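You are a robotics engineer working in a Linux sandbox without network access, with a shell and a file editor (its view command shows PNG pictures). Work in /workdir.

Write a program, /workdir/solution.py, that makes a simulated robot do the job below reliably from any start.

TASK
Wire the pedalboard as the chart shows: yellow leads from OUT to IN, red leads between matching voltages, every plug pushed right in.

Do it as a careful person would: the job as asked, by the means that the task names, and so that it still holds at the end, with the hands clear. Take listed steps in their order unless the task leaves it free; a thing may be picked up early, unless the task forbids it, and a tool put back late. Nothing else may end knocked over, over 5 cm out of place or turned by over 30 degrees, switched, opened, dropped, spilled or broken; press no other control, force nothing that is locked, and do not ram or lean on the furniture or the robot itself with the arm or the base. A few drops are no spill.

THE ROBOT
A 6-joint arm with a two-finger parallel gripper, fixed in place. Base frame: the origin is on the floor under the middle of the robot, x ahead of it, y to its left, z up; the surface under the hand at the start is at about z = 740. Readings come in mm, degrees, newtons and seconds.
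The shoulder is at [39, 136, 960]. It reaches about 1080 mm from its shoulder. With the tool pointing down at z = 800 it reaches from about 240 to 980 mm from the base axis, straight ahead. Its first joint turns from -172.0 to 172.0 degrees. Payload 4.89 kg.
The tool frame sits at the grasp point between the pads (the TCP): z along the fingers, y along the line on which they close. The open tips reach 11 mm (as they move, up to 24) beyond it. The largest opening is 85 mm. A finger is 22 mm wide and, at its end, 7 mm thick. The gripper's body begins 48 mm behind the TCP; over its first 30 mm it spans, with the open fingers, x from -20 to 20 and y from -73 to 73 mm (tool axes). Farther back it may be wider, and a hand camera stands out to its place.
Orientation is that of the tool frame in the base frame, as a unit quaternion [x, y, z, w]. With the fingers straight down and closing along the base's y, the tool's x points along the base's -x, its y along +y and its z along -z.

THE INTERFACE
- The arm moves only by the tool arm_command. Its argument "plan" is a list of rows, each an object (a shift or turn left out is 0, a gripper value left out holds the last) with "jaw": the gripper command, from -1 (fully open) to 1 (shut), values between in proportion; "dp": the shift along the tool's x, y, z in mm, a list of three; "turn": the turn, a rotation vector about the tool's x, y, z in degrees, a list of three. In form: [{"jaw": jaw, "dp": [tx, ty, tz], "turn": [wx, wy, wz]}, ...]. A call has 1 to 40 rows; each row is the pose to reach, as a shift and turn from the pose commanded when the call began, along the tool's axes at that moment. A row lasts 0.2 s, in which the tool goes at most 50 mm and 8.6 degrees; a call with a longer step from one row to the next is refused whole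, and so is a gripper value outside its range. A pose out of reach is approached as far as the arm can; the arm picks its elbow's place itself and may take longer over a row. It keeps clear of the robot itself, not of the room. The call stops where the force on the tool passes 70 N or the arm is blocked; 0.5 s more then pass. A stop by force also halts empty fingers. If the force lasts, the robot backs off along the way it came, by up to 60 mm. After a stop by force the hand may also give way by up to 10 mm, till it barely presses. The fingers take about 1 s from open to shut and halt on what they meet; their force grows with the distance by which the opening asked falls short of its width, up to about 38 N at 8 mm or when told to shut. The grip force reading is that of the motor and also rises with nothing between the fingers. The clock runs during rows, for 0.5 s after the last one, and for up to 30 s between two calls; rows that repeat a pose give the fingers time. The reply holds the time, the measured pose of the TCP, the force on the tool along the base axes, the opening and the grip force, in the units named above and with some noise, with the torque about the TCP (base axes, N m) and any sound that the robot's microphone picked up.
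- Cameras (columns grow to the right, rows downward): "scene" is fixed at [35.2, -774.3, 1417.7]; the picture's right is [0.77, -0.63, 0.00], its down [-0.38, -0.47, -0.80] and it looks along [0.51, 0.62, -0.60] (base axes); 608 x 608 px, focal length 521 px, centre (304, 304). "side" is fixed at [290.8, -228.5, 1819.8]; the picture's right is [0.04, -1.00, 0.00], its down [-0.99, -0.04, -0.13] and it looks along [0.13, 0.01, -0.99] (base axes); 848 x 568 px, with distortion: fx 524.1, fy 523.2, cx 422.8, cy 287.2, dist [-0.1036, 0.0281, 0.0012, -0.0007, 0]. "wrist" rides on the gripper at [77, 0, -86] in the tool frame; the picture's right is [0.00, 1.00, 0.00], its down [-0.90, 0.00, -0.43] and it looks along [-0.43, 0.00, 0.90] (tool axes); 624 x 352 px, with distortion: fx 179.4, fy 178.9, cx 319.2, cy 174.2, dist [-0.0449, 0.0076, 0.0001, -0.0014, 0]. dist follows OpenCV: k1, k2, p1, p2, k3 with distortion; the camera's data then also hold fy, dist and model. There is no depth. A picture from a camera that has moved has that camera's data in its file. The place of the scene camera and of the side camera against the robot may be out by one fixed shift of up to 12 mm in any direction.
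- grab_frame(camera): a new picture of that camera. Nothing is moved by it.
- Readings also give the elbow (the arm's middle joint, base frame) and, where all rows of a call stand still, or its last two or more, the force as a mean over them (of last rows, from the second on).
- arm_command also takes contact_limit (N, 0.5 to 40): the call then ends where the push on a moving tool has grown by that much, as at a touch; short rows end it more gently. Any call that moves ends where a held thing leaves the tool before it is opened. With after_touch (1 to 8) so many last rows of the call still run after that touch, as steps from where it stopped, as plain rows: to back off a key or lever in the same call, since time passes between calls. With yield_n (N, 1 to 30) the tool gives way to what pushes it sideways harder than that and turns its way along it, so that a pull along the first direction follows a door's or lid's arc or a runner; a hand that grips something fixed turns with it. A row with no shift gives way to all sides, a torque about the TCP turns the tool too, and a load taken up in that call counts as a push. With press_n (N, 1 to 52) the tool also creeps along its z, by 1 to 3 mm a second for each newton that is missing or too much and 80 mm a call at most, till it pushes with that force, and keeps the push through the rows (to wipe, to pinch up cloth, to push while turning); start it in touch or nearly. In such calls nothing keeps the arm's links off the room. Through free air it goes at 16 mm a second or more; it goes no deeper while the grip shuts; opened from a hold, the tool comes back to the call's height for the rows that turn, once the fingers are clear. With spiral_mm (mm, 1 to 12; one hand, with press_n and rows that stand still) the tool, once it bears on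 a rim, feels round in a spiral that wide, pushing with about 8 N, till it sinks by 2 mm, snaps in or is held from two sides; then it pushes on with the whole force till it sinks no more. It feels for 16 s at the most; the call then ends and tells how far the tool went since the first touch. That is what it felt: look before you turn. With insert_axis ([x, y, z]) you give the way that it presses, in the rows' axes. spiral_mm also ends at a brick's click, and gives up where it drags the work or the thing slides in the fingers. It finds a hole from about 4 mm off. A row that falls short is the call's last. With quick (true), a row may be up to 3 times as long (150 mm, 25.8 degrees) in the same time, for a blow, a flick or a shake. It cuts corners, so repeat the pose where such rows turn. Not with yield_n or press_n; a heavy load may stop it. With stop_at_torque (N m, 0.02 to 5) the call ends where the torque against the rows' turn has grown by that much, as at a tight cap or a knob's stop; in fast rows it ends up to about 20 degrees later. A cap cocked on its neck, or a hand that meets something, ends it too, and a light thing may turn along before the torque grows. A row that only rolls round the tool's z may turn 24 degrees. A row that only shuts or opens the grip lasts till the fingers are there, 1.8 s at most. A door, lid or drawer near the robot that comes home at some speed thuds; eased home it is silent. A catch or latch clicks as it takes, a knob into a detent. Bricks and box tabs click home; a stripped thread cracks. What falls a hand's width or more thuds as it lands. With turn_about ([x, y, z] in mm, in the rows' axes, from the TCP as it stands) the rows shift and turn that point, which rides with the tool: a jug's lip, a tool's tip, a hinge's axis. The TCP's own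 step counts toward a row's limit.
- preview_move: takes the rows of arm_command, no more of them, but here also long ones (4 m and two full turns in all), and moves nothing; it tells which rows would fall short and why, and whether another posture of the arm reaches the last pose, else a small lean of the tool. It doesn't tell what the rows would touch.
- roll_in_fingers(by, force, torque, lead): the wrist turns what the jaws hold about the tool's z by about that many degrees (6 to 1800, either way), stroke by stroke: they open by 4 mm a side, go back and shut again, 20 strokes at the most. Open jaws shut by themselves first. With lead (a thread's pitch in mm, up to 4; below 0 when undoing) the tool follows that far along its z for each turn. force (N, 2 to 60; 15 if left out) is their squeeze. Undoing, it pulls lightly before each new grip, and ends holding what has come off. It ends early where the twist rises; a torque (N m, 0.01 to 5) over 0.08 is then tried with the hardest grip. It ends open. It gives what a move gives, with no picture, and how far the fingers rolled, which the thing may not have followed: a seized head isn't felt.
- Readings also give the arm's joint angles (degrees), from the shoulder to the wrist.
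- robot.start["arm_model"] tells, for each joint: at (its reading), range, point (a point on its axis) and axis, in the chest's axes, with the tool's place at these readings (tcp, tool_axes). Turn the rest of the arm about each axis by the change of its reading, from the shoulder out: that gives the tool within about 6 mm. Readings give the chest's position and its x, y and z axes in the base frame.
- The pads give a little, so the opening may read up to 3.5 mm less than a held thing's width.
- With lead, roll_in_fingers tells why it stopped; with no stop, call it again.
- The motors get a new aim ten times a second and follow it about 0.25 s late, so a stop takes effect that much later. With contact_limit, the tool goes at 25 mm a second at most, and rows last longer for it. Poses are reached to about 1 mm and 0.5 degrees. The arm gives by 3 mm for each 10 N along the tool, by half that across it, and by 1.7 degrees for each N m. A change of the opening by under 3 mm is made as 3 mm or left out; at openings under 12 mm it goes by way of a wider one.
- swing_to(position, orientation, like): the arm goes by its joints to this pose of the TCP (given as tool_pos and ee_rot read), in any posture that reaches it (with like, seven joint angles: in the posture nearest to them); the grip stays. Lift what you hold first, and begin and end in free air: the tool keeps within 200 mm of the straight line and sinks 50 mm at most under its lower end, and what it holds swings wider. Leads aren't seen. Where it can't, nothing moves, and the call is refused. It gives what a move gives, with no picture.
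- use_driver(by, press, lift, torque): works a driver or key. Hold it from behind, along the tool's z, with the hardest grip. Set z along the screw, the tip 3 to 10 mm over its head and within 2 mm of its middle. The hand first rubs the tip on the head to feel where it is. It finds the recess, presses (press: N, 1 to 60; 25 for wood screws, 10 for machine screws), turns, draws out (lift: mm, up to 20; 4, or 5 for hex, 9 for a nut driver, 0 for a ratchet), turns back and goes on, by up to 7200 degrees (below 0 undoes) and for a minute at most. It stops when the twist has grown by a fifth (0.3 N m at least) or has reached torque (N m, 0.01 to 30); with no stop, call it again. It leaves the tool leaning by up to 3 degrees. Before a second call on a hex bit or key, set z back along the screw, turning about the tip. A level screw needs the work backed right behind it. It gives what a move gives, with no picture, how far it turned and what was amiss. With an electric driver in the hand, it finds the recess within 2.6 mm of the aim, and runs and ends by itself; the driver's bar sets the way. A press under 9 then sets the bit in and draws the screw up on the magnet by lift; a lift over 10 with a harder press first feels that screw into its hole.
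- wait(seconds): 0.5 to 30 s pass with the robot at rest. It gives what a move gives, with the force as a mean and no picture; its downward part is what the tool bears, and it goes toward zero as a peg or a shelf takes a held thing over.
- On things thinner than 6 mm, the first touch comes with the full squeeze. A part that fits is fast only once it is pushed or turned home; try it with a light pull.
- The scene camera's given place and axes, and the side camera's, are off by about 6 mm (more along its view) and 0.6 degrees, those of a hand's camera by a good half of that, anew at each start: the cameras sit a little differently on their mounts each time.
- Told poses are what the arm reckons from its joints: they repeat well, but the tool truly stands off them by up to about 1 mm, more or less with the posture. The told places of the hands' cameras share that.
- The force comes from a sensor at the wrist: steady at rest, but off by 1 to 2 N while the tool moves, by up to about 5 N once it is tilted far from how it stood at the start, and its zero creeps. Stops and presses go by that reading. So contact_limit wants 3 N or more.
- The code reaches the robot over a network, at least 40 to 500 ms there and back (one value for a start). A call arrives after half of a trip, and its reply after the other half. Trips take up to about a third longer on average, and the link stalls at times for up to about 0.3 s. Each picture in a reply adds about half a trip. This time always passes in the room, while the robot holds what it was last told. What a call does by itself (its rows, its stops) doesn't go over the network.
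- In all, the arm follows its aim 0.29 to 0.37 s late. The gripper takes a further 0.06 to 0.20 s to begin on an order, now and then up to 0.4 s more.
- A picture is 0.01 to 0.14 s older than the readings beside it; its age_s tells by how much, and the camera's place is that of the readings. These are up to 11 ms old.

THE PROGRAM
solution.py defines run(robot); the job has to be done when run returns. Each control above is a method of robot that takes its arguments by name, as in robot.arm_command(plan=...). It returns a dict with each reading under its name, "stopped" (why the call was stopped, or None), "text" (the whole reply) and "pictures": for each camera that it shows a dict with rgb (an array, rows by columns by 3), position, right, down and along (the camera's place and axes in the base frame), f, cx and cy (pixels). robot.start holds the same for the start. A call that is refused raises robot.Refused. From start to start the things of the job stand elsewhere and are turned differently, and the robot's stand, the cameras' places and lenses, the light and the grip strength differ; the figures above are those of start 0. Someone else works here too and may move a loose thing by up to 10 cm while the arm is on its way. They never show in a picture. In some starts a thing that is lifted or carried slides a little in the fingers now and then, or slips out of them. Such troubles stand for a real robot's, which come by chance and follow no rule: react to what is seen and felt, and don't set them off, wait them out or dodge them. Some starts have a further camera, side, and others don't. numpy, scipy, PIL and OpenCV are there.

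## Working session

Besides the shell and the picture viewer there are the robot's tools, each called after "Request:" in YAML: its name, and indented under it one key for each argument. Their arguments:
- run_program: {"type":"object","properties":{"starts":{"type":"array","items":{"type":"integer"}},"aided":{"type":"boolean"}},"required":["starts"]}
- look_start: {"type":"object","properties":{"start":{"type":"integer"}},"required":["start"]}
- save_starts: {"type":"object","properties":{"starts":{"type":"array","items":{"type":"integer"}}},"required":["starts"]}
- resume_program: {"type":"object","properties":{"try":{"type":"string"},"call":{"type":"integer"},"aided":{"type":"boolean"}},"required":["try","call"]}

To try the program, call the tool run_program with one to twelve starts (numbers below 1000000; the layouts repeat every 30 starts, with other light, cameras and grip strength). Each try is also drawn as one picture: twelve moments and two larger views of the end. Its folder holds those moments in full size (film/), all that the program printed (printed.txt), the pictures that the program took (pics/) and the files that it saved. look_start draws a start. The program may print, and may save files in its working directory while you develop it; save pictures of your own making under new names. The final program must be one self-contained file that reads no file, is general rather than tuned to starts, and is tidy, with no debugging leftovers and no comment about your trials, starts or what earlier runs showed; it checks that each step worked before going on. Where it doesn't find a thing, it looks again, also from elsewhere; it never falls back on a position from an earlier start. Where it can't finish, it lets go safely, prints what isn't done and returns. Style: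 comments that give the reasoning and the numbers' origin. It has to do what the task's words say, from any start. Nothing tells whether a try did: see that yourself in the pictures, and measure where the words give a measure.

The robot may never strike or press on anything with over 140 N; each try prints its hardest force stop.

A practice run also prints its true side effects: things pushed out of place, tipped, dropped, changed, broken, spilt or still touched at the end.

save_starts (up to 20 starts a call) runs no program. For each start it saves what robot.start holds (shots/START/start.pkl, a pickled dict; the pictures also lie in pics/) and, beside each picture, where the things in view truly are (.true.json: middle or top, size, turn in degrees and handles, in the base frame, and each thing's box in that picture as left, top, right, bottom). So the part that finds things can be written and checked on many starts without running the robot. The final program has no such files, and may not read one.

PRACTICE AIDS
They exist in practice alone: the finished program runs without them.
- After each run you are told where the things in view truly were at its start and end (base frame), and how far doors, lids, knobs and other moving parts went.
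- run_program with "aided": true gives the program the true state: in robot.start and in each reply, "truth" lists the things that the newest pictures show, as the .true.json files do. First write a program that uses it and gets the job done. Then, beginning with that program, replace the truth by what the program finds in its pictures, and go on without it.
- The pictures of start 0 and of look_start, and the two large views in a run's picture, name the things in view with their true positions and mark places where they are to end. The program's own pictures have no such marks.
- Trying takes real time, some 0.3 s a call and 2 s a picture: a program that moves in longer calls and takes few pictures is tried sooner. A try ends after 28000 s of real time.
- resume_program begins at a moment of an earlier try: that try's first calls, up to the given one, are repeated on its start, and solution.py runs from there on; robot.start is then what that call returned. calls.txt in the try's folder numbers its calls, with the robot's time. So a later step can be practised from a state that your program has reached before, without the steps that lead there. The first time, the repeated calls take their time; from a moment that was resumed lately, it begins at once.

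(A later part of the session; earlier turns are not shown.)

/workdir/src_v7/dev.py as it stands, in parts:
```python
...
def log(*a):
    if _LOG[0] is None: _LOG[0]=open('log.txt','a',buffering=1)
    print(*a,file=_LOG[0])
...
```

```bash
cd /workdir && cp -r src src_v8 && cat src/dev.py && cat ev.py && grep -n -E 'SETBACK|LAY|SCAN red|FIT|SLIDE|PUT|TURNED' runs/033_start1216/log.txt | cut -c1-220 | head -80
```

```text
import pickle as _pk, time as _tm
_KEPT=[0]; _T=[_tm.time(),_tm.process_time()]
_LOG=[None]
def log(*a):
    if _LOG[0] is None: _LOG[0]=open('log.txt','a',buffering=1)
    print(*a,file=_LOG[0])
_STD=('time','tool_pos','ee_rot','ft_force','torque','gripper_width','gripper_force','joint angles','elbow','chest position','chest axes',"joints allow a turn about the tool's z of",'mean force')
def trace(arm,n,options):
    L=arm.reading; extra=[l[:150] for l in L['text'].split('\n') if l.split(':')[0] not in _STD+('stops so far',)]
    o={k:(np.round(v,2).tolist() if not isinstance(v,bool) else v) for k,v in options.items() if k!='insert_axis'}
    now=[_tm.time(),_tm.process_time()]
    log('   t%.0f (%.1f/%.1f) %dr'%(L['time'],now[0]-_T[0],now[1]-_T[1],n),o or '','p',L['tool_pos'],'F',arm.force.round(1).tolist(),'w',L['gripper_width'],'e%.1f/%.2f'%(np.linalg.norm(arm.measured[0]-arm.pose[0]),np.degrees(Rotation.from_matrix(arm.measured[1].T@arm.pose[1]).magnitude())),extra or '')
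    _T[:]=now
def keep(arm,picture,camera):
    _KEPT[0]+=1
    d={k:v for k,v in picture.items() if k!='rgb'}
    d['jpg']=cv2.imencode('.png',picture['rgb'])[1]
    d.update(camera=camera,correction=arm.correction,gains=arm.gains,tool=arm.measured,width=arm.width,time=arm.reading['time'],truth=getattr(arm,'truth',None))
    _pk.dump(d,open('k%03d.pkl'%_KEPT[0],'wb')); log('   k%03d'%_KEPT[0],camera)

def show(room,p):
    m=room.board.to_local(p.middle); a=p.axis@room.board.rot
    return '(%.0f %.0f %.1f az%.0f el%.0f q%.2f)'%(*m,np.degrees(np.arctan2(-a[0],a[1]))%360,np.degrees(np.arcsin(a[2])),p.quality)

def _true(job,p):
    T=[t for t in (getattr(job.arm,'truth',None) or []) if t['name'].startswith(p.kind.colour) and t['name'].endswith('plug')]
    c=p.middle+p.axis*(10 if p.kind is YELLOW else 0)
    T=[t for t in T if np.linalg.norm(t['centre']-c)<25]
    return (min(T,key=lambda t:np.linalg.norm(t['centre']-c)),c) if T else (None,c)
def in_hand(job):
    t,c=_true(job,job.held.to_base(job.arm.measured)); r=job.arm.measured[1]
    return '' if t is None else 'true: out %.1f up %.1f tilt %d'%((t['centre']-c)@unit(r[:,0]*(1,1,0)),(t['centre']-c)[2],t['tilt'])
def true_miss(job,p):
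    t,c=_true(job,p)
    return '' if t is None else 'err %s at %s tilt %d'%(((c-t['centre'])@job.room.board.rot).round(1),job.room.board.to_local(t['centre']).round(),t['tilt'])
# ev.py RUN_START from_pattern nth before after : event lines round the nth match
import sys,glob,re
n=sys.argv[1].split('_'); L=open(glob.glob('runs/%03d_start%s'%(int(n[0]),n[1]))[0]+'/log.txt').read().split('\n')
idx=[i for i,l in enumerate(L) if re.search(sys.argv[2],l)][int(sys.argv[3])]
out=[]
for l in L[max(idx-int(sys.argv[4]),0):idx+int(sys.argv[5])]:
    if l.startswith('PUSH'): continue
    l=re.sub(r'\(\d+\.\d/\d+\.\d\) ','',l).replace("{'contact_limit': ",'{').replace(' wrist','').replace('the force on the tool','F').replace('the forearm leant on something, up to','leant').strip()
    if '-t' not in sys.argv and re.match(r't\d',l) and "['" not in l: continue
    if re.match(r'k\d+$',l) and out: out[-1]+=' >'+l
    else: out.append(l[:210])
print('\n'.join(out))
18:FIT 2 (339 -85 -59.2 az117 el1 q1.00)
21:FIT 3 (339 -85 -59.0 az117 el1 q0.94)
173:FIT 2 (331 38 -59.1 az104 el1 q1.04)
176:FIT 3 (331 38 -59.0 az103 el1 q1.00)
284:FIT 2 (328 138 -59.1 az124 el1 q1.04)
287:FIT 3 (328 138 -59.0 az123 el1 q1.04)
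295:PUT (380 91 -57.2 az30 el0 q1.00)
303:FIT 2 (380 90 -59.1 az28 el2 q1.04)
306:FIT 3 (380 90 -59.1 az28 el2 q1.04)
410:SCAN red -340 -40 ['(-267 -51 -59.5 az266 el0 q1.04)', '(-264 -9 -59.5 az266 el0 q1.03)', '(-347 -45 -59.5 az286 el0 q0.96)', '(-357 -5 -59.5 az284 el0 q0.87)']
413:SCAN red -340 130 ['(-264 -9 -59.5 az266 el0 q1.05)', '(-196 148 -59.5 az300 el0 q1.04)', '(-217 183 -59.5 az301 el0 q1.02)', '(-194 234 -59.5 az292 el0 q1.01)', '(-209 273 -59.5 az294 el0 q0.98)']
416:FIT 2 (-211 273 -59.2 az292 el3 q0.97)
420:FIT 3 (-211 273 -58.7 az293 el15 q1.05)
425:LAY (-197 292 -59.5 az27 el0 q1.00)
462:SETBACK ('18V', 'DRIVE DC') the plug is not home in 18V
472:SETBACK ('18V', 'DRIVE DC') the lead has come out again
481:SCAN red -262 64 ['(-194 143 -59.5 az303 el0 q1.05)', '(-217 182 -59.5 az301 el0 q1.05)', '(-264 -10 -59.5 az266 el0 q1.02)', '(-267 -52 -59.5 az266 el0 q1.02)', '(-357 -7 -59.5 az284 el0 q0.92)', '(-346 -47 -59.5 az
484:SCAN red -340 -40 ['(-266 -52 -59.5 az266 el0 q1.04)', '(-193 143 -59.5 az304 el0 q1.03)', '(-263 -11 -59.5 az266 el0 q1.00)', '(-346 -46 -59.5 az286 el0 q0.92)', '(-355 -6 -59.5 az284 el0 q0.86)']
487:SCAN red -340 130 ['(-218 182 -59.5 az301 el0 q1.05)', '(-266 -52 -59.5 az267 el0 q1.04)', '(-264 -10 -59.5 az267 el0 q1.04)', '(-345 -46 -59.5 az284 el0 q0.92)', '(-357 -6 -59.5 az285 el0 q0.90)', '(-194 144 -59.5 a
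490:FIT 2 (-218 182 -58.8 az302 el4 q1.02)
493:FIT 3 (-219 182 -59.0 az302 el5 q1.01)
498:LAY (-198 291 -59.5 az27 el0 q1.00)
522:SCAN red -198 291 ['(-223 300 -59.5 az29 el0 q0.91)', '(-220 274 -59.5 az44 el0 q0.86)']
523:SETBACK ('18V', 'DRIVE DC') there was no room to take the plug
532:SCAN red -222 302 ['(-221 301 -59.5 az29 el0 q0.91)', '(-218 276 -59.5 az44 el0 q0.84)', '(-81 102 -59.5 az353 el0 q0.53)']
533:SETBACK ('18V', 'DRIVE DC') there was no room to take the plug
542:SCAN red -221 301 ['(-221 301 -59.5 az28 el0 q0.91)', '(-217 277 -59.5 az42 el0 q0.81)', '(-81 103 -59.5 az352 el0 q0.53)']
543:SETBACK ('18V', 'DRIVE DC') there was no room to take the plug
552:SCAN red -221 301 ['(-221 302 -59.5 az28 el0 q0.91)', '(-220 277 -59.5 az44 el0 q0.83)', '(-81 103 -59.5 az352 el0 q0.52)']
553:SETBACK ('18V', 'DRIVE DC') there was no room to take the plug
562:SCAN red -150 190 ['(-222 302 -59.5 az28 el0 q0.89)', '(-219 278 -59.5 az44 el0 q0.82)']
565:SCAN red -340 -40 ['(-264 -9 -59.5 az266 el0 q1.03)', '(-267 -50 -59.5 az266 el0 q1.00)', '(-346 -44 -59.5 az286 el0 q0.97)', '(-357 -5 -59.5 az285 el0 q0.82)']
568:SCAN red -340 130 ['(-267 -50 -59.5 az265 el0 q1.03)', '(-264 -8 -59.5 az266 el0 q1.02)', '(-346 -45 -59.5 az285 el0 q0.82)', '(-358 -4 -59.5 az285 el0 q0.76)']
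571:FIT 2 (-264 -9 -59.9 az267 el1 q1.03)
574:FIT 3 (-264 -8 -59.8 az267 el1 q1.04)
579:LAY (-137 292 -59.5 az26 el0 q1.00)
616:SCAN red -137 292 ['(-182 282 -59.5 az22 el0 q1.02)', '(-222 302 -59.5 az28 el0 q0.93)', '(-220 277 -59.5 az44 el0 q0.82)', '(-137 103 -59.5 az44 el0 q0.62)']
620:FIT 2 (-182 282 -59.8 az22 el0 q1.04)
623:FIT 3 (-182 282 -59.9 az23 el1 q1.03)
670:SCAN red -193 228 ['(-221 302 -59.5 az28 el0 q0.94)', '(-219 276 -59.5 az44 el0 q0.87)']
673:SCAN red -340 -40 ['(-345 -45 -59.5 az285 el0 q1.04)', '(-358 -3 -59.5 az287 el0 q1.03)']
676:SCAN red -340 130 ['(-359 -2 -59.5 az288 el0 q1.03)', '(-346 -44 -59.5 az286 el0 q1.03)', '(-222 303 -59.5 az34 el0 q0.87)', '(-219 277 -59.5 az44 el0 q0.83)', '(-177 233 -59.5 az44 el0 q0.60)']
679:FIT 2 (-357 -2 -60.5 az288 el1 q1.05)
683:FIT 3 (-358 -2 -60.2 az288 el1 q1.03)
688:LAY (-386 76 -59.5 az71 el0 q1.00)
710:SCAN red -386 76 ['(-369 97 -59.5 az78 el0 q1.01)', '(-217 278 -59.5 az36 el0 q0.71)']
713:FIT 2 (-370 97 -59.9 az75 el3 q1.01)
717:FIT 3 (-370 97 -60.1 az76 el2 q1.03)
750:SCAN red -217 278 ['(-221 302 -59.5 az28 el0 q0.95)', '(-217 277 -59.5 az44 el0 q0.85)', '(-84 108 -59.5 az334 el0 q0.57)']
753:SCAN red -340 -40 []
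756:SCAN red -340 130 []
760:FIT 2 (-218 277 -59.6 az46 el7 q0.85)
763:FIT 3 (-217 277 -59.9 az43 el4 q0.85)
772:PUT (-321 89 -59.0 az300 el0 q1.00)
777:SCAN red -321 89 ['(-316 84 -59.5 az344 el0 q1.03)']
780:SCAN red -340 -40 ['(-316 86 -59.5 az344 el0 q1.04)', '(-482 46 -59.5 az251 el0 q0.98)']
783:SCAN red -340 130 ['(-317 84 -59.5 az344 el0 q1.04)', '(-482 47 -59.5 az249 el0 q1.00)']
786:FIT 2 (-317 84 -59.7 az345 el-3 q1.03)
789:FIT 3 (-316 84 -59.6 az344 el-3 q1.04)
794:LAY (289 211 -59.5 az304 el0 q1.00)
818:SCAN red 289 211 ['(299 175 -59.5 az13 el0 q1.03)']
821:FIT 2 (299 176 -60.0 az14 el1 q1.04)
824:FIT 3 (299 176 -60.1 az14 el1 q1.04)
937:SCAN red -221 302 ['(-213 295 -59.5 az28 el0 q1.03)']
941:FIT 2 (-214 295 -60.1 az30 el2 q1.04)
944:FIT 3 (-213 295 -60.0 az29 el2 q1.04)
```

```bash
cd /workdir && cat dl.py t37.py; cat fin.py; cat ks.py
```

```text
import glob,pickle,sys
exec(''.join(open(f).read() for f in sorted(glob.glob('/workdir/src/[0-9]*.py'))))
def log(*a): print(*a)
def rundir(n):
    n=str(n).split('_'); return glob.glob('/workdir/runs/%03d_start%s'%(int(n[0]),n[1] if len(n)>1 else '*'))[0]
def kept(n,k,corr=None):
    d=pickle.load(open(rundir(n)+'/k%03d.pkl'%k,'rb')); d['rgb']=cv2.imdecode(d['jpg'],1)
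    w=d['camera']=='wrist'
    v=View(d,(d['tool'],d['width']) if w else None,(d['correction'] if corr is None else corr) if w else np.zeros(6),d.get('gains',1.0) if w else 1.0); v.d=d; return v
def save(ims,cols,name='a',sc=1):
    ims=[cv2.resize(np.clip(i,0,255).astype(np.uint8),None,fx=sc,fy=sc,interpolation=cv2.INTER_CUBIC if sc>=1 else cv2.INTER_AREA) for i in ims]
    while len(ims)%cols: ims.append(ims[0]*0)
    out=np.vstack([np.hstack(ims[i:i+cols]) for i in range(0,len(ims),cols)])
    cv2.imwrite(f'/workdir/v/{name}.jpg',out[...,::-1] if out.ndim==3 else out,[1,90]); print(out.shape)
def show(room,p):
    m=room.board.to_local(p.middle); a=p.axis@room.board.rot
    return '(%.0f %.0f %.1f az%.0f el%.0f q%.2f)'%(*m,np.degrees(np.arctan2(-a[0],a[1]))%360,np.degrees(np.arcsin(a[2])),p.quality)
import re
def room_of(n,seated=()):
    t=open(rundir(n)+'/log.txt').read(); m=re.search(r'CAL \[(.*?)\] (\S+)',t)
    B=pickle.load(open('/workdir/boards.pkl','rb')); s=int(str(n).split('_')[1])%30
    room=Room(Frame([float(x) for x in m[1].split()],float(m[2])),Frame(*B[s][2:]))
    for nm in seated: room.seated[nm]=YELLOW if any(nm in p for p in PATCHES) else RED
    return room
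def upto(nm):
    a=[x for p in PATCHES+FEEDS for x in p]; return a[:a.index(nm)]
def plug_at(room,kind,u,v,z,az,el=0):
    return Plug(kind,room.board.to_base([u,v,z]),heading(room.board.facing+az)*np.cos(np.radians(el))+np.sin(np.radians(el))*UP)
def why(room,start,goal,opening=24.,load=None):
    for nm,p in (('start',start),('goal',goal)):
        po=Posture(*p); print(' ',nm,room.board.to_local(p[0]).round(),p[0].round(),hand_angles(*p).round(),'span %.0f roll %.0f pan %.0f'%(po.span,po.roll,po.pan),np.round(room.clearance(*p,opening),0))
    r=plan_route(room,start,goal,opening,load); print('  route',r and len(r))
def job_at(room,pose,opening=24.):
    class A: pass
    j=Job.__new__(Job); j.room=room; j.arm=A(); j.arm.opening=opening; j.arm.pose=pose; j.arm.resync=lambda:None; j.arm.look=lambda:None; j.held=None; j.loose=[]; j.scans=[]
    j.move=lambda *a,**k:None
    j.slow=0
    def follow(p,r,**o):
        j.slow+=len(p)*bool(o); j.arm.pose=(p[-1],r[-1]); return True
    j.arm.follow=follow; j.arm.width=13.; j.put=None
    return j
true_miss=lambda *a:''
# offline: finish_feed with scattered free ends
exec(open('dl.py').read())
import time
def log(*a): pass
B=pickle.load(open('boards.pkl','rb')); rng=np.random.default_rng(int(sys.argv[1])+int(sys.argv[2]))
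def nominal(kind,angle):
    p=Plug(kind,np.array([600.,0,750]),np.array([1.,0,0])); return p.to_tool(grasp_pose(p,UP,angle,kind.radius-.7))
class V: pass
def clutter(views,points): return np.zeros(points.shape[:-1])
tot={}
for s in range(int(sys.argv[1]),30,2):
    o,f,co,cf=B[s]; o=o.copy(); o[2]=805.5; room=Room(Frame(o,f),Frame(co,cf)); b=room.board; out=[]
    for p in PATCHES:
        for n in p: room.seated[n]=YELLOW
    for first,second in FEEDS:
        plan=plan_laying(room,first,second,[],nominal(RED,36)); room.seated[first]=RED
        if not plan: out.append(first+' NOLAY'); room.seated[second]=RED; continue
        for it in range(2):
            az=azimuth_of(plan[0].axis)+rng.uniform(-13,13)
            P=[Plug(RED,np.append((b.socket(first)+rng.uniform(215,262)*heading(az))[:2],room.table+6),heading(az+rng.uniform(-10,10)))]
            if room.distance(np.array([P[0].tip,P[0].tail])).min()<3: continue
            p0=P[0]
            j=job_at(room,shifted(plan[2][-2],60*UP),24.); j.free_ends={}; st=['']
            def look():
                v=V(); v.position=j.arm.pose[0]+j.arm.pose[1]@CAMERA; return v
            def move(*poses,**k): j.arm.pose=j.arm.measured=poses[-1]
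            def ffe(*a):
                st[0]+='v'
                if j.free_ends: P[0]=j.free_ends[first]
                return P[0],[j.look_down_at(P[0].middle,240.)]
            def shut(plug,g,skip):
                if np.linalg.norm(g.pose[0]+g.approach-j.arm.pose[0])>10: j.travel(shifted(g.pose,g.approach))
                st[0]+='g'; move(g.pose); j.held=plug.to_tool(g.pose)
            def let_go(): j.held=None; st[0]+='T'; move(shifted(j.arm.pose,30*UP-25*j.arm.pose[1][:,2]))
            j.arm.look=look; j.move=move; j.find_free_end=ffe; j.refit=lambda v,p,r:p; j.shut_on=shut; j.lead_along=lambda way,first,name,lean:st.__setitem__(0,st[0]+(" front%d"%np.linalg.norm((way[-2][0]-way[-1][0])[:2]) if name=="TREMOLO DC" else "")); j.slide_out=lambda p:st.__setitem__(0,st[0]+"S%s"%bool(plan_sliding(room,p,[]))); j.ease_to=move; j.let_go=let_go
            try: j.finish_feed(first,second); k=st[0]
            except Setback as e: k='fail'; out.append('%s %s %s %s'%(second,st[0],e,show(room,p0)))
            tot[k]=tot.get(k,0)+1
        room.seated[second]=RED
    if out: print(s,' | '.join(out),flush=True)
print(tot)
# montage of the last inspection pictures of each start of a run: fin.py RUN [starts]
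import sys,glob,pickle,cv2,numpy as np,re
run=sys.argv[1]
dirs=sorted(glob.glob('runs/%03d_start*'%int(run)),key=lambda d:int(d.split('start')[1]))
if len(sys.argv)>2: dirs=[d for d in dirs if d.split('start')[1] in sys.argv[2].split(',')]
rows=[]
for d in dirs:
    L=open(d+'/log.txt').read().split('\n')
    ks=[];last=None
    for l in L:
        m=re.match(r'\s+k(\d+) wrist',l)
        if m: last=int(m.group(1))
        if l.startswith('INSPECT') and int(l.split()[-1])>0: ks.append(last)
    ks=[ks[i] for i in np.linspace(0,len(ks)-1,3).round().astype(int)] if ks else [last]*3
    row=[]
    for k in ks:
        im=cv2.imdecode(pickle.load(open(d+'/k%03d.pkl'%k,'rb'))['jpg'],1)[...,::-1]
        im=cv2.resize(np.ascontiguousarray(im[10:230,140:500]),None,fx=1.6,fy=1.6,interpolation=cv2.INTER_CUBIC)
        cv2.putText(im,'%s:%d'%(d.split('start')[1],k),(3,16),0,0.6,(255,0,255),2); row.append(im)
    rows.append(np.hstack(row))
cv2.imwrite('v/a.jpg',np.vstack(rows),[1,88])
# ks.py RUN_START k,k,k cols scale [x0,y0,x1,y1] -> v/a.jpg
exec(open('/workdir/dl.py').read())
ims=[]
for part in sys.argv[1].split('+'):
    r,ks=part.split(':')
    for k in ks.split(','):
        im=kept(r,int(k)).rgb
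        if len(sys.argv)>4:
            x0,y0,x1,y1=map(int,sys.argv[4].split(',')); im=im[y0:y1,x0:x1]
        im=np.ascontiguousarray(im); cv2.putText(im,r+':'+k,(2,12),0,0.4,(255,0,255),1); ims.append(im)
save(ims,int(sys.argv[2]),'a',float(sys.argv[3]))
```

```bash
cd /workdir && sed -n 414,482p runs/033_start1216/log.txt | sed -E 's/\([0-9.]+\/[0-9.]+\) //' | cut -c1-200
```

```text
   t406 20r  p [908.2, 116.8, 807.0] F [-0.6, 0.1, -0.7] w 25.2 e0.6/0.26 
   k069 wrist
FIT 2 (-211 273 -59.2 az292 el3 q0.97)
   t412 23r  p [931.7, 133.1, 807.8] F [-0.9, 0.1, 0.1] w 25.2 e0.6/0.34 
   t417 23r  p [947.6, 144.7, 808.3] F [-0.6, 1.5, -2.1] w 25.2 e0.4/0.26 
   k070 wrist
FIT 3 (-211 273 -58.7 az293 el15 q1.05)
GRASP 16.2 [289.  57.  -0.] 48.0 True 
   t419 2r  p [945.6, 149.6, 777.2] F [-0.3, 1.9, -1.2] w 25.2 e0.3/0.11 
   t420 4r {'contact_limit': 8.0} p [946.5, 147.6, 762.3] F [-0.4, 2.4, -2.0] w 25.2 e0.3/0.11 
   t422 2r  p [946.9, 148.3, 762.4] F [-0.5, 2.0, -1.8] w 12.0 e0.6/0.11 
LAY (-197 292 -59.5 az27 el0 q1.00)
   t433 40r  p [908.2, 119.2, 1079.4] F [-1.6, 0.6, -1.1] w 12.0 e1.0/0.35 
   t436 10r  p [1014.6, 133.6, 1040.4] F [-1.1, 1.2, -0.2] w 12.0 e0.4/0.17 
   t441 23r  p [745.5, 2.9, 846.1] F [-0.4, -0.1, 0.5] w 12.0 e0.8/0.18 
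   k071 wrist
HOLD 1.375 
   t442 3r  p [746.3, 3.7, 842.0] F [-0.8, -0.2, 2.9] w 12.0 e0.9/0.22 
   t444 2r  p [746.3, 3.2, 841.7] F [-2.5, -0.3, 10.7] w 12.0 e4.1/0.67 
PROBE 0 0 0.3 [ 0.2  0.  -1.7] [-2.1 -0.2 10.2]
   t445 4r  p [746.1, 3.2, 848.1] F [-0.2, -0.0, 0.2] w 12.0 e0.6/0.25 
   k072 wrist
HOLD -0.125 
   t446 3r  p [746.8, 6.4, 841.9] F [-0.9, 0.2, 2.7] w 12.0 e1.1/0.25 
   t448 2r  p [746.9, 5.5, 841.8] F [-2.9, 0.1, 10.9] w 12.0 e4.3/0.67 
PROBE -2.5 0 0.1 [ 0.8  2.3 -1.5] [-2.8  0.1 10.7]
   t449 4r  p [746.0, 5.9, 847.7] F [-0.3, 0.0, -0.1] w 12.0 e0.4/0.25 
   k073 wrist
HOLD -0.125 
   t450 3r  p [745.8, 1.2, 841.8] F [-0.5, 0.0, 1.1] w 12.0 e0.9/0.25 
   t452 2r  p [745.5, 0.7, 841.3] F [-2.3, -0.3, 9.8] w 12.0 e3.9/0.67 
PROBE 2.5 0 0.5 [-0.6 -2.5 -1.9] [-2.  -0.3  9.9]
   t453 3r  p [745.6, -1.4, 840.6] F [-3.3, -3.2, 16.2] w 12.0 e7.4/0.71 
PUSH 0.7 [-3.  -3.2 16.3] False
   t454 2r  p [745.7, 0.1, 841.0] F [-0.8, -1.4, 4.1] w 12.0 e2.0/0.25 
   k074 wrist
HOLD 0.375 
   t456 2r  p [745.7, 0.1, 841.0] F [-0.0, 0.4, 0.5] w 20.4 e2.0/0.25 
   t457 3r  p [746.7, 14.2, 861.9] F [-0.2, -0.2, 0.3] w 20.4 e2.2/0.25 
   k075 wrist
STANDING 18V 0 -11.375 -7.0 1.04 
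   t460 8r  p [748.6, 25.5, 866.1] F [0.3, -0.5, 0.3] w 20.4 e1.8/0.41 
   t461 2r  p [748.6, 25.5, 866.1] F [0.4, -0.3, 0.3] w 0.0 e1.8/0.41 
PRESS 0.0
   t463 2r  p [748.6, 25.5, 866.1] F [0.4, -0.3, 0.3] w 20.0 e1.8/0.41 
   t465 7r  p [746.8, 13.6, 862.1] F [-0.5, 0.3, 0.6] w 20.0 e1.7/0.18 
   k076 wrist
   t471 7r {'contact_limit': 7.0} p [823.2, 51.3, 929.0] F [-0.4, -0.2, 0.3] w 20.0 e1.8/0.26 
SETBACK ('18V', 'DRIVE DC') the plug is not home in 18V
   k077 wrist
   t472 2r  p [823.2, 51.2, 928.9] F [-0.5, -0.2, 0.5] w 26.0 e1.8/0.26 
   t475 3r {'contact_limit': 7.0} p [821.5, 32.7, 975.6] F [-0.6, 0.1, 0.3] w 26.0 e1.8/0.26 
   t478 9r  p [695.0, 190.2, 961.9] F [-0.3, 0.7, -0.2] w 26.0 e0.8/0.11 
   k078 wrist
   t481 14r  p [699.2, -202.8, 961.7] F [-0.1, 0.3, -0.1] w 26.0 e1.0/0.30 
   k079 wrist
   t485 12r  p [744.7, -21.2, 873.7] F [0.0, 0.1, 0.6] w 22.8 e0.7/0.11 
   k080 wrist
SETBACK ('18V', 'DRIVE DC') the lead has come out again
   k081 wrist
   t488 10r  p [678.7, 192.9, 962.3] F [0.2, -0.3, -0.4] w 22.8 e0.5/0.34 
   k082 wrist
   t492 14r  p [699.2, -203.0, 961.8] F [0.1, -0.2, 0.3] w 22.8 e1.0/0.37 
   k083 wrist
BOARD AT [0.8 1.1 0. ] -0.17 3 [3.2 6.9 0. ]
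   t496 12r  p [780.1, 253.1, 882.1] F [0.0, -0.5, -0.6] w 22.8 e1.3/0.42 
   k084 wrist
SCAN red -262 64 ['(-194 143 -59.5 az303 el0 q1.05)', '(-217 182 -59.5 az301 el0 q1.05)', '(-264 -10 -59.5 az266 el0 q1.02)', '(-267 -52 -59.5 az266 el0 q1.02)', '(-357 -7 -59.5 az284 el0 q0.92)', '(-
   t498 4r  p [683.6, 337.5, 882.7] F [-0.1, 0.5, -0.6] w 22.8 e0.7/0.29 
```

```bash
cd /workdir && cat src/20_plugs.py
```

```text
# ---------------------------------------------------------------------------------------------
# Finding plugs.
# ---------------------------------------------------------------------------------------------
@dataclass(eq=False)
class Plug:
    """middle is the middle of the barrel, axis points to the pin."""
    kind: Kind
    middle: np.ndarray
    axis: np.ndarray
    quality: float = 1.0

    @property
    def face(self):
        return self.middle + self.kind.barrel / 2 * self.axis

    @property
    def tip(self):
        return self.face + self.kind.pin * self.axis

    @property
    def boot(self):
        return self.middle - (self.kind.barrel + self.kind.boot) / 2 * self.axis

    @property
    def tail(self):
        return self.middle - (self.kind.barrel / 2 + self.kind.boot) * self.axis

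    def moved(self, by):
        return Plug(self.kind, self.middle + by, self.axis, self.quality)

    def to_base(self, pose):
        return Plug(self.kind, pose[0] + pose[1] @ self.middle, pose[1] @ self.axis, self.quality)

    def to_tool(self, pose):
        return Plug(self.kind, (self.middle - pose[0]) @ pose[1], self.axis @ pose[1], self.quality)


def apart(plug, other):
    """Whether these are two plugs, and not two sightings of one."""
    return np.linalg.norm(plug.middle - other.middle) > 10 and np.linalg.norm(plug.boot - other.boot) > 5


def paired(plug, other):
    """Whether these lie as the two plugs of a lead that hasn't been touched: level, 42 mm apart."""
    offset = other.middle - plug.middle
    return abs(np.linalg.norm(offset) - 42) < 5 and abs(offset @ plug.axis) < 10 and plug.axis @ other.axis > 0.97


def white_balance(views, board):
    """Gains that take a camera's colour cast off, judged by the bare table round the board."""
    spots = board.to_base(grid(np.arange(-380, 381, 20), np.arange(-130, 180, 20), [-BOARD_HEIGHT]))
    spots = spots[box_distance(board.to_local(spots), (0, 0, -BOARD_HEIGHT), (240, 130, 1)) > 0]
    colours = []
    for view in views:
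        pixels = view.project(spots)
        colours.append(sample(view.rgb, pixels[view.shows(pixels)]))
    colours = np.concatenate(colours) + 1.0
    wood = np.median(colours / colours[:, 1:2], 0)
    return (np.array(RGB['wood']) / RGB['wood'][1] / wood).astype(np.float32)


def ramp(values, low, high):
    return np.clip((values - low) / (high - low), 0, 1)


def colour_map(view, kind):
    """For each pixel: how much it has the lead's colour, and how much the boot's (both 0 to 1).

    Ratios are used, so that shade doesn't matter. Each ramp runs from what the table or the
    orange pedal give to what the lead gives.
    """
    if kind not in view.cache:
        r, g, b = np.moveaxis(view.rgb * view.gains, -1, 0)
        bright = np.maximum(np.maximum(r, g), b)
        scale = bright + 12
        if kind is YELLOW:
            colour = ramp((np.minimum(r, g) - b) / scale, 0.30, 0.54) * ramp(g / (r + 1), 0.62, 0.72)
        else:
            colour = ramp((r - np.maximum(g, b)) / scale, 0.22, 0.55) * ramp((g - b) / scale, 0.32, 0.22)
        around = cv2.GaussianBlur(cv2.dilate(bright, np.ones((9, 9))), (0, 0), 3)
        dark = ramp(bright / (around + 1), 0.7, 0.35) * (1 - colour)
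        view.cache[kind] = np.stack([colour, dark], -1).astype(np.float32)
    return view.cache[kind]


def plug_quality(views, kind, middles, directions):
    """How much like a plug the pictures look at these poses: about 1 for a real one.

    The barrel has to be coloured and the strips beside it and past its ends not, and the boot
    and the cord's start have to be where they belong. On one side it may touch another plug.
    """
    half, r = kind.barrel / 2, kind.radius
    barrel = grid(np.linspace(-half + 3, half - 3, 5), (-0.55 * r, 0, 0.55 * r))
    left, right = (grid(np.linspace(-half + 2, half - 2, 4), (aside,)) for aside in (-r - 2.5, r + 2.5))
    ends = grid((-half - 5, half + 5), (-0.7 * r, 0, 0.7 * r))
    boot = grid((-half - 5, -half - 7.5), (0,))
    cord = grid((-half - kind.boot - 3, -half - kind.boot - 6), (0,))
    parts = [barrel, left, right, ends, boot, cord]
    spots, splits = np.concatenate(parts), np.cumsum([len(part) for part in parts[:-1]])
    total, count, worst = 0.0, 0, 9.0
    for view in views:
        across = unit(np.cross(directions, middles - view.position))
        pixels = view.project(middles[..., None, :] + spots[:, :1] * directions[..., None, :]
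                              + spots[:, 1:] * across[..., None, :])
        inner, *sides, past, black, thin = (part.mean(-2) for part in
                                            np.split(sample(colour_map(view, kind), pixels), splits, -2))
        beside = 0.75 * np.minimum(*sides) + 0.25 * np.maximum(*sides)
        score = (0.7 * (inner[..., 0] - beside[..., 0] - 0.7 * past[..., 0])
                 + inner[..., 0] * (0.2 * black[..., 1] + 0.15 * thin[..., 0]))
        shown = view.shows(pixels[..., :len(barrel), :]).all(-1)
        total, count = total + score * shown, count + shown
        worst = np.minimum(worst, np.where(shown, score, 9.0))
    return np.where(count >= min(len(views), 2), 0.7 * total / np.maximum(count, 1) + 0.3 * worst, 0.0)


def pixel_rays(view, pixels):
    """Unit rays through pixels, in the base frame."""
    matrix = np.array([[view.focal[0], 0, view.centre[0]], [0, view.focal[1], view.centre[1]], [0, 0, 1]])
    flat = cv2.undistortPoints(pixels.reshape(-1, 1, 2).astype(float), matrix, np.asarray(view.dist))[:, 0]
    return unit(np.column_stack([flat, np.ones(len(flat))])) @ view.rot.T


def outline_misfit(plug, view, rays, seen):
    """The barrel and the boot, drawn with soft edges along these rays, less what is seen there."""
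    kind, offset = plug.kind, plug.middle - view.position
    cosine = rays @ plug.axis
    sine = np.sqrt(np.maximum(1 - cosine ** 2, 0.02))
    aside = np.abs(np.cross(rays, plug.axis) @ offset) / sine       # from the axis to each ray
    along = (cosine * (rays @ offset) - offset @ plug.axis) / sine ** 2
    soft = 2.5 * np.linalg.norm(offset) / view.focal[0]             # edges are 2.5 pixels wide

    def cylinder(middle, half, radius):
        bulge = np.sqrt(np.maximum(radius ** 2 - aside ** 2, 0)) * np.abs(cosine)
        past_end = (np.abs(along - middle) - half) * sine - bulge
        return ramp(radius - aside, -soft / 2, soft / 2) * ramp(-past_end, -soft / 2, soft / 2)

    barrel = cylinder(0.0, kind.barrel / 2, kind.radius)
    boot = cylinder(-(kind.barrel + kind.boot) / 2, kind.boot / 2, 0.55 * kind.radius) * (1 - barrel)
    return np.concatenate([barrel - seen[:, 0], 0.4 * (boot - seen[:, 1])])


def fit_plug(views, plug, moves, turns, stiffness=0.02):
    """Fits a plug to its outline, moving it only along the moves and turning it toward the turns."""
    kind, data = plug.kind, []
    for view in views:
        ends = view.project(np.array([plug.face, plug.tail]))
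        reach = (kind.radius + 5) * view.focal[0] / np.linalg.norm(plug.middle - view.position) * 1.3
        low, high = (ends.min(0) - reach).astype(int), (ends.max(0) + reach).astype(int)
        if view.shows(view.project(plug.middle)) and (high - low).max() < 250:
            pixels = np.stack(np.meshgrid(*map(np.arange, low, high)), -1).reshape(-1, 2).astype(float)
            pixels = pixels[(segment_distance(pixels, *ends) < reach) & view.shows(pixels)]
            data.append((view, pixel_rays(view, pixels), sample(colour_map(view, kind), pixels)))
    if not data:
        return Plug(kind, plug.middle, plug.axis, 0.0)

    def posed(values):      # a turn is counted as mm at 20 mm from the middle
        return Plug(kind, plug.middle + values[:len(moves)] @ moves,
                    unit(plug.axis + values[len(moves):] @ turns / 20.0))

    def misfit(values):
        return np.concatenate([outline_misfit(posed(values), *d) for d in data] + [stiffness * values])

    fitted = posed(least_squares(lambda x: misfit(x - 10), np.full(len(moves) + len(turns), 10.0),
                                 diff_step=0.01, xtol=1e-3, ftol=1e-4, max_nfev=20).x - 10)
    fitted.quality = float(plug_quality(views, kind, fitted.middle, fitted.axis))
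    return fitted


def fit_free(views, plug):
    across = axes(plug.axis, np.array([0.6, 0.48, 0.64])).T[:2]
    return fit_plug(views, plug, np.eye(3), across)


def fit_lying(views, plug):
    return fit_plug(views, plug, np.eye(3)[:2], unit(np.cross(plug.axis, UP))[None])


def barrel_outline(view, plug):
    """Pixels on a barrel's outline, as seen from its cord's side, and the way outward at each."""
    half, radius = plug.kind.barrel / 2, plug.kind.radius
    frame = axes(plug.axis, view.position - plug.middle)
    sides = grid((-87, 87), np.linspace(4 - half, half - 4, 8))       # angle round it, place along it
    rims = np.concatenate([grid((-45, -30, -15, 15, 30, 45), (half,)), grid((115, 125, 235, 245), (-half,))])

    def pixels_of(spots):
        return view.project(plug.middle + (radius * heading(spots[:, 0]) + spots[:, 1:] * UP) @ frame.T)

    pixels = pixels_of(np.concatenate([sides, rims]))
    normals = unit((pixels_of(np.concatenate([sides + (0, 0.1), rims + (1, 0)])) - pixels)[:, ::-1] * (1, -1))
    return pixels, normals * np.sign(np.sum(normals * (pixels - view.project(plug.middle)), 1))[:, None]


def fit_hanging(view, plug):
    """A hanging plug from one view. Its size tells its distance, so its edges are measured finely:
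    each from how the colour passes from inside to outside, which blur doesn't shift."""
    across = axes(plug.axis, view.position - plug.middle).T[:2]
    toward = unit((view.position - plug.middle) * (1, 1, 0))
    steps, values = np.linspace(-3, 3, 25), np.zeros(5)

    def posed(values):
        return Plug(plug.kind, plug.middle + values[:3], unit(plug.axis + values[3:] @ across / 20), plug.quality)

    for _ in range(4):
        pixels, normals = barrel_outline(view, posed(values))
        profile = sample(view.rgb, pixels[:, None] + steps[:, None] * normals[:, None])
        outside = profile[:, -4:].mean(1)
        contrast = profile[:, :4].mean(1) - outside
        inside = np.sum((profile.mean(1) - outside) * contrast, 1) / (np.sum(contrast ** 2, 1) + 1)
        edges = pixels + normals * ((inside - 0.5) * 6.25 + 0.18)[:, None]      # 0.18: its dim border
        weights = np.minimum(np.linalg.norm(contrast, axis=1) / 100, 1) * view.shows(pixels)

        def misfit(values):     # it hardly leans toward the camera or away from it
            errors = np.sum((barrel_outline(view, posed(values))[0] - edges) * normals, 1)
            return np.append(weights * errors, 10 * posed(values).axis @ toward)

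        values = least_squares(misfit, values, loss='soft_l1', f_scale=0.3).x
    return posed(values)


def blob_response(views, kind, points):
    """How much there is a blob of the colour, as thick as a barrel, at each point in all views."""
    response, count = np.full(len(points), 9.0), 0
    for view in views:
        pixels = view.project(points)
        shown = view.shows(pixels)
        if shown.any():
            size = kind.radius * view.focal[0] / np.median(np.linalg.norm(points[shown] - view.position, axis=1))
            colour = colour_map(view, kind)[..., 0]
            blobs = cv2.GaussianBlur(colour, (0, 0), 0.8 * size) - cv2.GaussianBlur(colour, (0, 0), 3 * size)
            response = np.where(shown, np.minimum(response, sample(blobs, pixels)), response)
            count = count + shown
    return np.where(count >= min(len(views), 2), response, 0.0)


def find_plugs(views, kind, points, lying, most=12):
    """The plugs whose barrels are near any of the points, the clearest first.

    If they are taken to be lying on the table, one view will do; otherwise it takes two.
    """
    if lying:       # the blob of two plugs that touch has its peak between them
        directions, nudges = heading(np.arange(0.0, 360.0, 10.0)), box_points((-8, -8, 0), (8, 8, 0), 2)
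    else:
        index = np.arange(240) + 0.5        # evenly over the sphere, on a golden-angle spiral
        height = 1 - index / 120
        directions = heading(137.508 * index) * np.sqrt(1 - height ** 2)[:, None] + height[:, None] * UP
        nudges = np.concatenate([np.zeros((1, 3)), 3.5 * np.eye(3), -3.5 * np.eye(3)])
    response = blob_response(views, kind, points)
    points, response = points[response > 0.2], response[response > 0.2]
    plugs = []
    for _ in range(3 * most):
        if not len(points) or len(plugs) >= most:
            break
        peak = points[np.argmax(response)]
        middles, tried = np.broadcast_arrays((peak + nudges)[:, None], directions[None])
        scores = plug_quality(views, kind, middles, tried)
        for other in plugs:
            scores[segment_distance(middles, other.face, other.tail) < 1.5 * kind.radius] = 0.0
        best = np.unravel_index(np.argmax(scores), scores.shape)
        spent = np.linalg.norm(points - peak, axis=1) < 11
        if scores[best] > 0.35:
            rough = Plug(kind, middles[best], tried[best], scores[best])
            plug = (fit_lying if lying else fit_free)(views, rough)
            if lying and plug.quality < rough.quality - 0.04:       # its outline has run into a neighbour's
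                plug = rough
            if plug.quality > 0.5 and all(apart(plug, other) for other in plugs):
                plugs.append(plug)
                spent = segment_distance(points, plug.face, plug.tail) < kind.radius + 3
        points, response = points[~spent], response[~spent]
    return sorted(plugs, key=lambda p: -p.quality)


def axial_offset(view, plug, reach=14.0):
    """How much farther along its axis a plug is than was thought; None if it isn't there.

    The step from the barrel to the black boot shows on their centre line against any background.
    """
    kind, half = plug.kind, plug.kind.barrel / 2
    sight = view.position - (plug.middle - half * plug.axis)
    frame = axes(plug.axis, sight)
    rim = kind.radius if sight @ plug.axis > 0 else 0.65 * kind.radius    # from behind: the boot's
    step, boot, barrel = 0.25, 20, 32           # 5 mm of the boot and 8 mm of the barrel are compared
    offsets = np.arange(-reach - boot * step, reach + barrel * step, step)
    local = grid((rim,), (-1.2, 0, 1.2), offsets - half).reshape(3, -1, 3)
    pixels = view.project(plug.middle + local @ frame.T)
    r, g, b = (sample(view.rgb, pixels) * view.gains).mean(0).T
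    strength = np.minimum(r, g) - b if kind is YELLOW else r - np.maximum(g, b)
    colour = sample(colour_map(view, kind), pixels)[..., 0].mean(0)
    bright = np.maximum(r, g)
    best = None
    for i in range(boot, len(offsets) - barrel):
        behind, ahead = slice(i - boot, i - 4), slice(i + 4, i + barrel)
        if (colour[ahead].mean() > 0.6 and strength[behind].mean() < 0.45 * strength[ahead].mean()
                and bright[behind].mean() < 0.6 * bright[ahead].mean() and view.shows(pixels[1, i])):
            rise = strength[i:i + 6].mean() - strength[i - 6:i].mean()
            if best is None or rise > best[0]:
                best = rise, offsets[i] - step / 2


def tip_shift(view, plug):
    """How far a patch plug's tip is nearer the camera than was thought, by where its pin seems to end.

    The pin is a mirror, so it is told only by being unlike the strips on its two sides.
    """
    frame = axes(plug.axis, view.position - plug.tip)
    across, offsets = np.array([-5.5, -2, -1, 0, 1, 2, 5.5]), np.arange(-16, 14.1, 0.25)
    strips = sample(view.rgb, view.project(plug.tip + grid((0,), across, offsets).reshape(7, -1, 3) @ frame.T))
    behind = strips[0] + (across[1:-1, None, None] + 5.5) / 11 * (strips[-1] - strips[0])
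    unlike = np.linalg.norm(strips[1:-1] - behind, axis=-1).mean(0)
    end = max(range(20, len(offsets) - 16), key=lambda i: unlike[i - 20:i].mean() - unlike[i:i + 16].mean())
    out, _, along = (view.position - plug.tip) @ frame
    return offsets[end] * out / -along - 3.2        # 3.2: the pin's radius


def clutter(views, points):
    """For each point: how much of a lead, of either colour, the views show there (0 to 1)."""
    most = np.zeros(points.shape[:-1])
    for view in views:
        pixels = view.project(points)
        for kind in (YELLOW, RED):
            most = np.maximum(most, sample(colour_map(view, kind), pixels)[..., 0] * view.shows(pixels))
    return most


def bare(views, points):
    """For each point: 1 if the last view that shows it has bare table there, 0 if not, else 0.5."""
    result = np.full(points.shape[:-1], 0.5)
    for view in views:
        pixels = view.project(points)
        unlike = np.abs(tints(sample(view.rgb, pixels) * view.gains) - tints(RGB['wood']))[..., :2].max(-1)
        result = np.where(view.shows(pixels), ramp(unlike, 0.07, 0.04), result)
    return result


def box_points(low, high, step):
    ranges = [np.arange(a, b + 0.1, step) for a, b in zip(low, high)]
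    return np.stack(np.meshgrid(*ranges, indexing='ij'), -1).reshape(-1, 3)
```

```bash
cd /workdir && grep -l find_partner t*.py e*.py; for f in t41.py t42.py t43.py; do echo "== $f"; head -30 $f | cut -c1-220; done; for d in runs/033_* runs/031_*; do echo -n "$d: "; grep -c '^PARTNER' $d/log.txt; done | tr '\n' ' '
```

```text
e5.py
== t41.py
import glob,re,numpy as np
acc={'r':[],'y':[]};rej=[];el=[]
for d in sorted(glob.glob('/workdir/runs/03[13]_start*')+glob.glob('/workdir/runs/02[25]_start*')):
    L=[l for l in open(d+'/log.txt') if not l.startswith('   ')]
    fit=None
    for i,l in enumerate(L):
        if l.startswith('FIT'): fit=l
        if l.startswith('GRASP'): g=(fit,l); fit=None
        if l.startswith('PROBE'):
            m=re.match(r'PROBE (\S+) (\S+) (\S+) \[(.*?)\] \[(.*?)\]',l); sunk=float(m.group(3)); z=float(m.group(4).split()[2]); F=float(m.group(5).split()[2])
            first=m.group(1,2)==('0','0'); s=sunk-z
            nxt=next((x for x in L[i+1:] if x.startswith(('STANDING','PROBE','SETBACK'))),'')
            if s>2.3: acc['y' if re.search('OUT|IN',nxt[9:25]) else 'r'].append((round(s,1),sunk,z,F,d[-9:]))
            else: rej.append((round(s,1),sunk,z,F,d[-9:]))
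            if first and g[0]:
                f=re.search(r'\((\S+) (\S+) (\S+) az\S+ el(\S+) q',g[0]); el.append((int(f.group(4)),float(f.group(3)),s>2.3,re.search(r'STANDING (\S+ ?\S*)',nxt+'STANDING ? ').group(1)[:12],d[-9:],g[1].split('tilt')[-1]
for k in acc: print(k,len(acc[k]),sorted(acc[k])[:12])
print('rej',len(rej),sorted(rej)[::-1][:14])
E=np.array([(e[0],e[2]) for e in el])
for lo,hi in((-90,-7),(-7,-3.5),(-3.5,3.5),(3.5,5.5),(5.5,8),(8,90)): m=(E[:,0]>lo)&(E[:,0]<=hi); print(lo,hi,m.sum(),'first-probe fails',(E[m,1]==0).sum())
print([e for e in el if abs(e[0])>=6])
== t42.py
exec(open('dl.py').read())
r='33_1216'; room=room_of(r); V=[kept(r,k) for k in (67,68,69,70)]
p=plug_at(room,RED,-211,273,-59.5,292)
ims=[]
for name,vs in (('67,69,70',[V[0],V[2],V[3]]),('68,69,70',V[1:]),('69,70',V[2:]),('68,70',[V[1],V[3]])):
    f=fit_free(vs,p); l=fit_lying(vs,p)
    g=find_plugs(vs,RED,p.middle+box_points([-5]*3,[5]*3,2.0),False,1)
    print(name,show(room,f),show(room,l),[show(room,x) for x in g])
q=plug_at(room,RED,-211,273,-58.7,293,15)
for v in V:
    print(unit(p.middle-v.position).round(2),np.linalg.norm(p.middle-v.position).round(),p.axis.round(2))
    c=v.project(p.middle).astype(int); im=cv2.resize(np.pad(v.rgb,((40,40),(40,40),(0,0)))[c[1]:c[1]+80,c[0]:c[0]+80],None,fx=5,fy=5,interpolation=cv2.INTER_CUBIC)
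    for pl,col in ((p,(0,255,0)),(q,(0,0,255))):
        for x in (pl.tip,pl.face,pl.middle-13*pl.axis,pl.tail): cv2.circle(im,tuple(((v.project(x)-c+40.5)*5).astype(int).tolist()),3,col,-1)
    ims.append(im)
save(ims,4)
== t43.py
exec(open('dl.py').read())
import time
r='33_1213'; room=room_of(r,upto('DRIVE IN')); ims=[]
for k in (65,66,72,73):
    v=kept(r,k); pts=room.board.to_base(box_points((250,-190,-58.5),(550,60,-58.5),2.5))
    ps=find_plugs([v],YELLOW,pts,True); t=time.time()
    pose=plan_spreading(room,ps[0],ps[1:],[v]); print(k,[show(room,p) for p in ps],pose and (room.board.to_local(pose[0]).round(),hand_angles(*pose).round()),round(time.time()-t,2))
    im=v.rgb.copy()
    if pose:
        c=v.project(pose[0]+np.array([[11,7,24],[11,-7,24],[-11,-7,24],[-11,7,24]])@pose[1].T); cv2.polylines(im,[c.round().astype(np.int32)],True,(0,0,255),1)
    ims.append(im)
save(ims,2,sc=1.3)
runs/033_start1200: 27 runs/033_start1203: 19 runs/033_start1206: 39 runs/033_start1207: 22 runs/033_start1209: 13 runs/033_start1210: 15 runs/033_start1212: 15 runs/033_start1213: 20 runs/033_start1215: 22 runs/033_start1216: 29 runs/031_start111: 16 runs/031_start125: 14 runs/031_start134: 16 runs/031_start61: 19 runs/031_start62: 27 runs/031_start64: 15 runs/031_start68: 51 runs/031_start71: 18 runs/031_start86: 15 runs/031_start88: 15 
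```

```bash
cd /workdir && python3 - <<'E'
import glob,re
import numpy as np
for d in sorted(glob.glob('runs/03[13]_start*')):
    k=None; out=[]; n=0
    for l in open(d+'/log.txt'):
        m=re.match(r'\s+k(\d+) wrist',l)
        if m: k=int(m.group(1))
        if l.startswith('PARTNER'):
            o=[float(x) for x in re.search(r'\[(.*?)\]',l).group(1).split()]
            if abs(o[0])>50 or abs(o[0])<20 or abs(o[1])>30: out.append('k%d%s'%(k,[int(x) for x in o]))
        if l.startswith('NO PARTNER'): out.append('k%d none'%k)
    print(d[5:],' '.join(out))
E
```

```text
031_start111 k39[-87, 3, -84]
031_start125 
031_start134 
031_start61 k55[-68, 13, -56]
031_start62 
031_start64 
031_start68 
031_start71 
031_start86 
031_start88 k43[-83, -3, -81]
033_start1200 
033_start1203 k37[-83, 0, -86] k39[-82, 0, -86] k40[-82, -3, -87]
033_start1206 k46[-90, 6, -75] k49[-90, 10, -83] k53[-83, 5, -86] k66[-86, 3, -97]
033_start1207 k24 none k55[-89, 5, -80]
033_start1209 
033_start1210 
033_start1212 k45[-90, 5, -93]
033_start1213 k55 none
033_start1215 k46[-88, 4, -84] k53[-93, 12, -53]
033_start1216 k55[-85, -2, -80] k57[-83, -3, -81]
```

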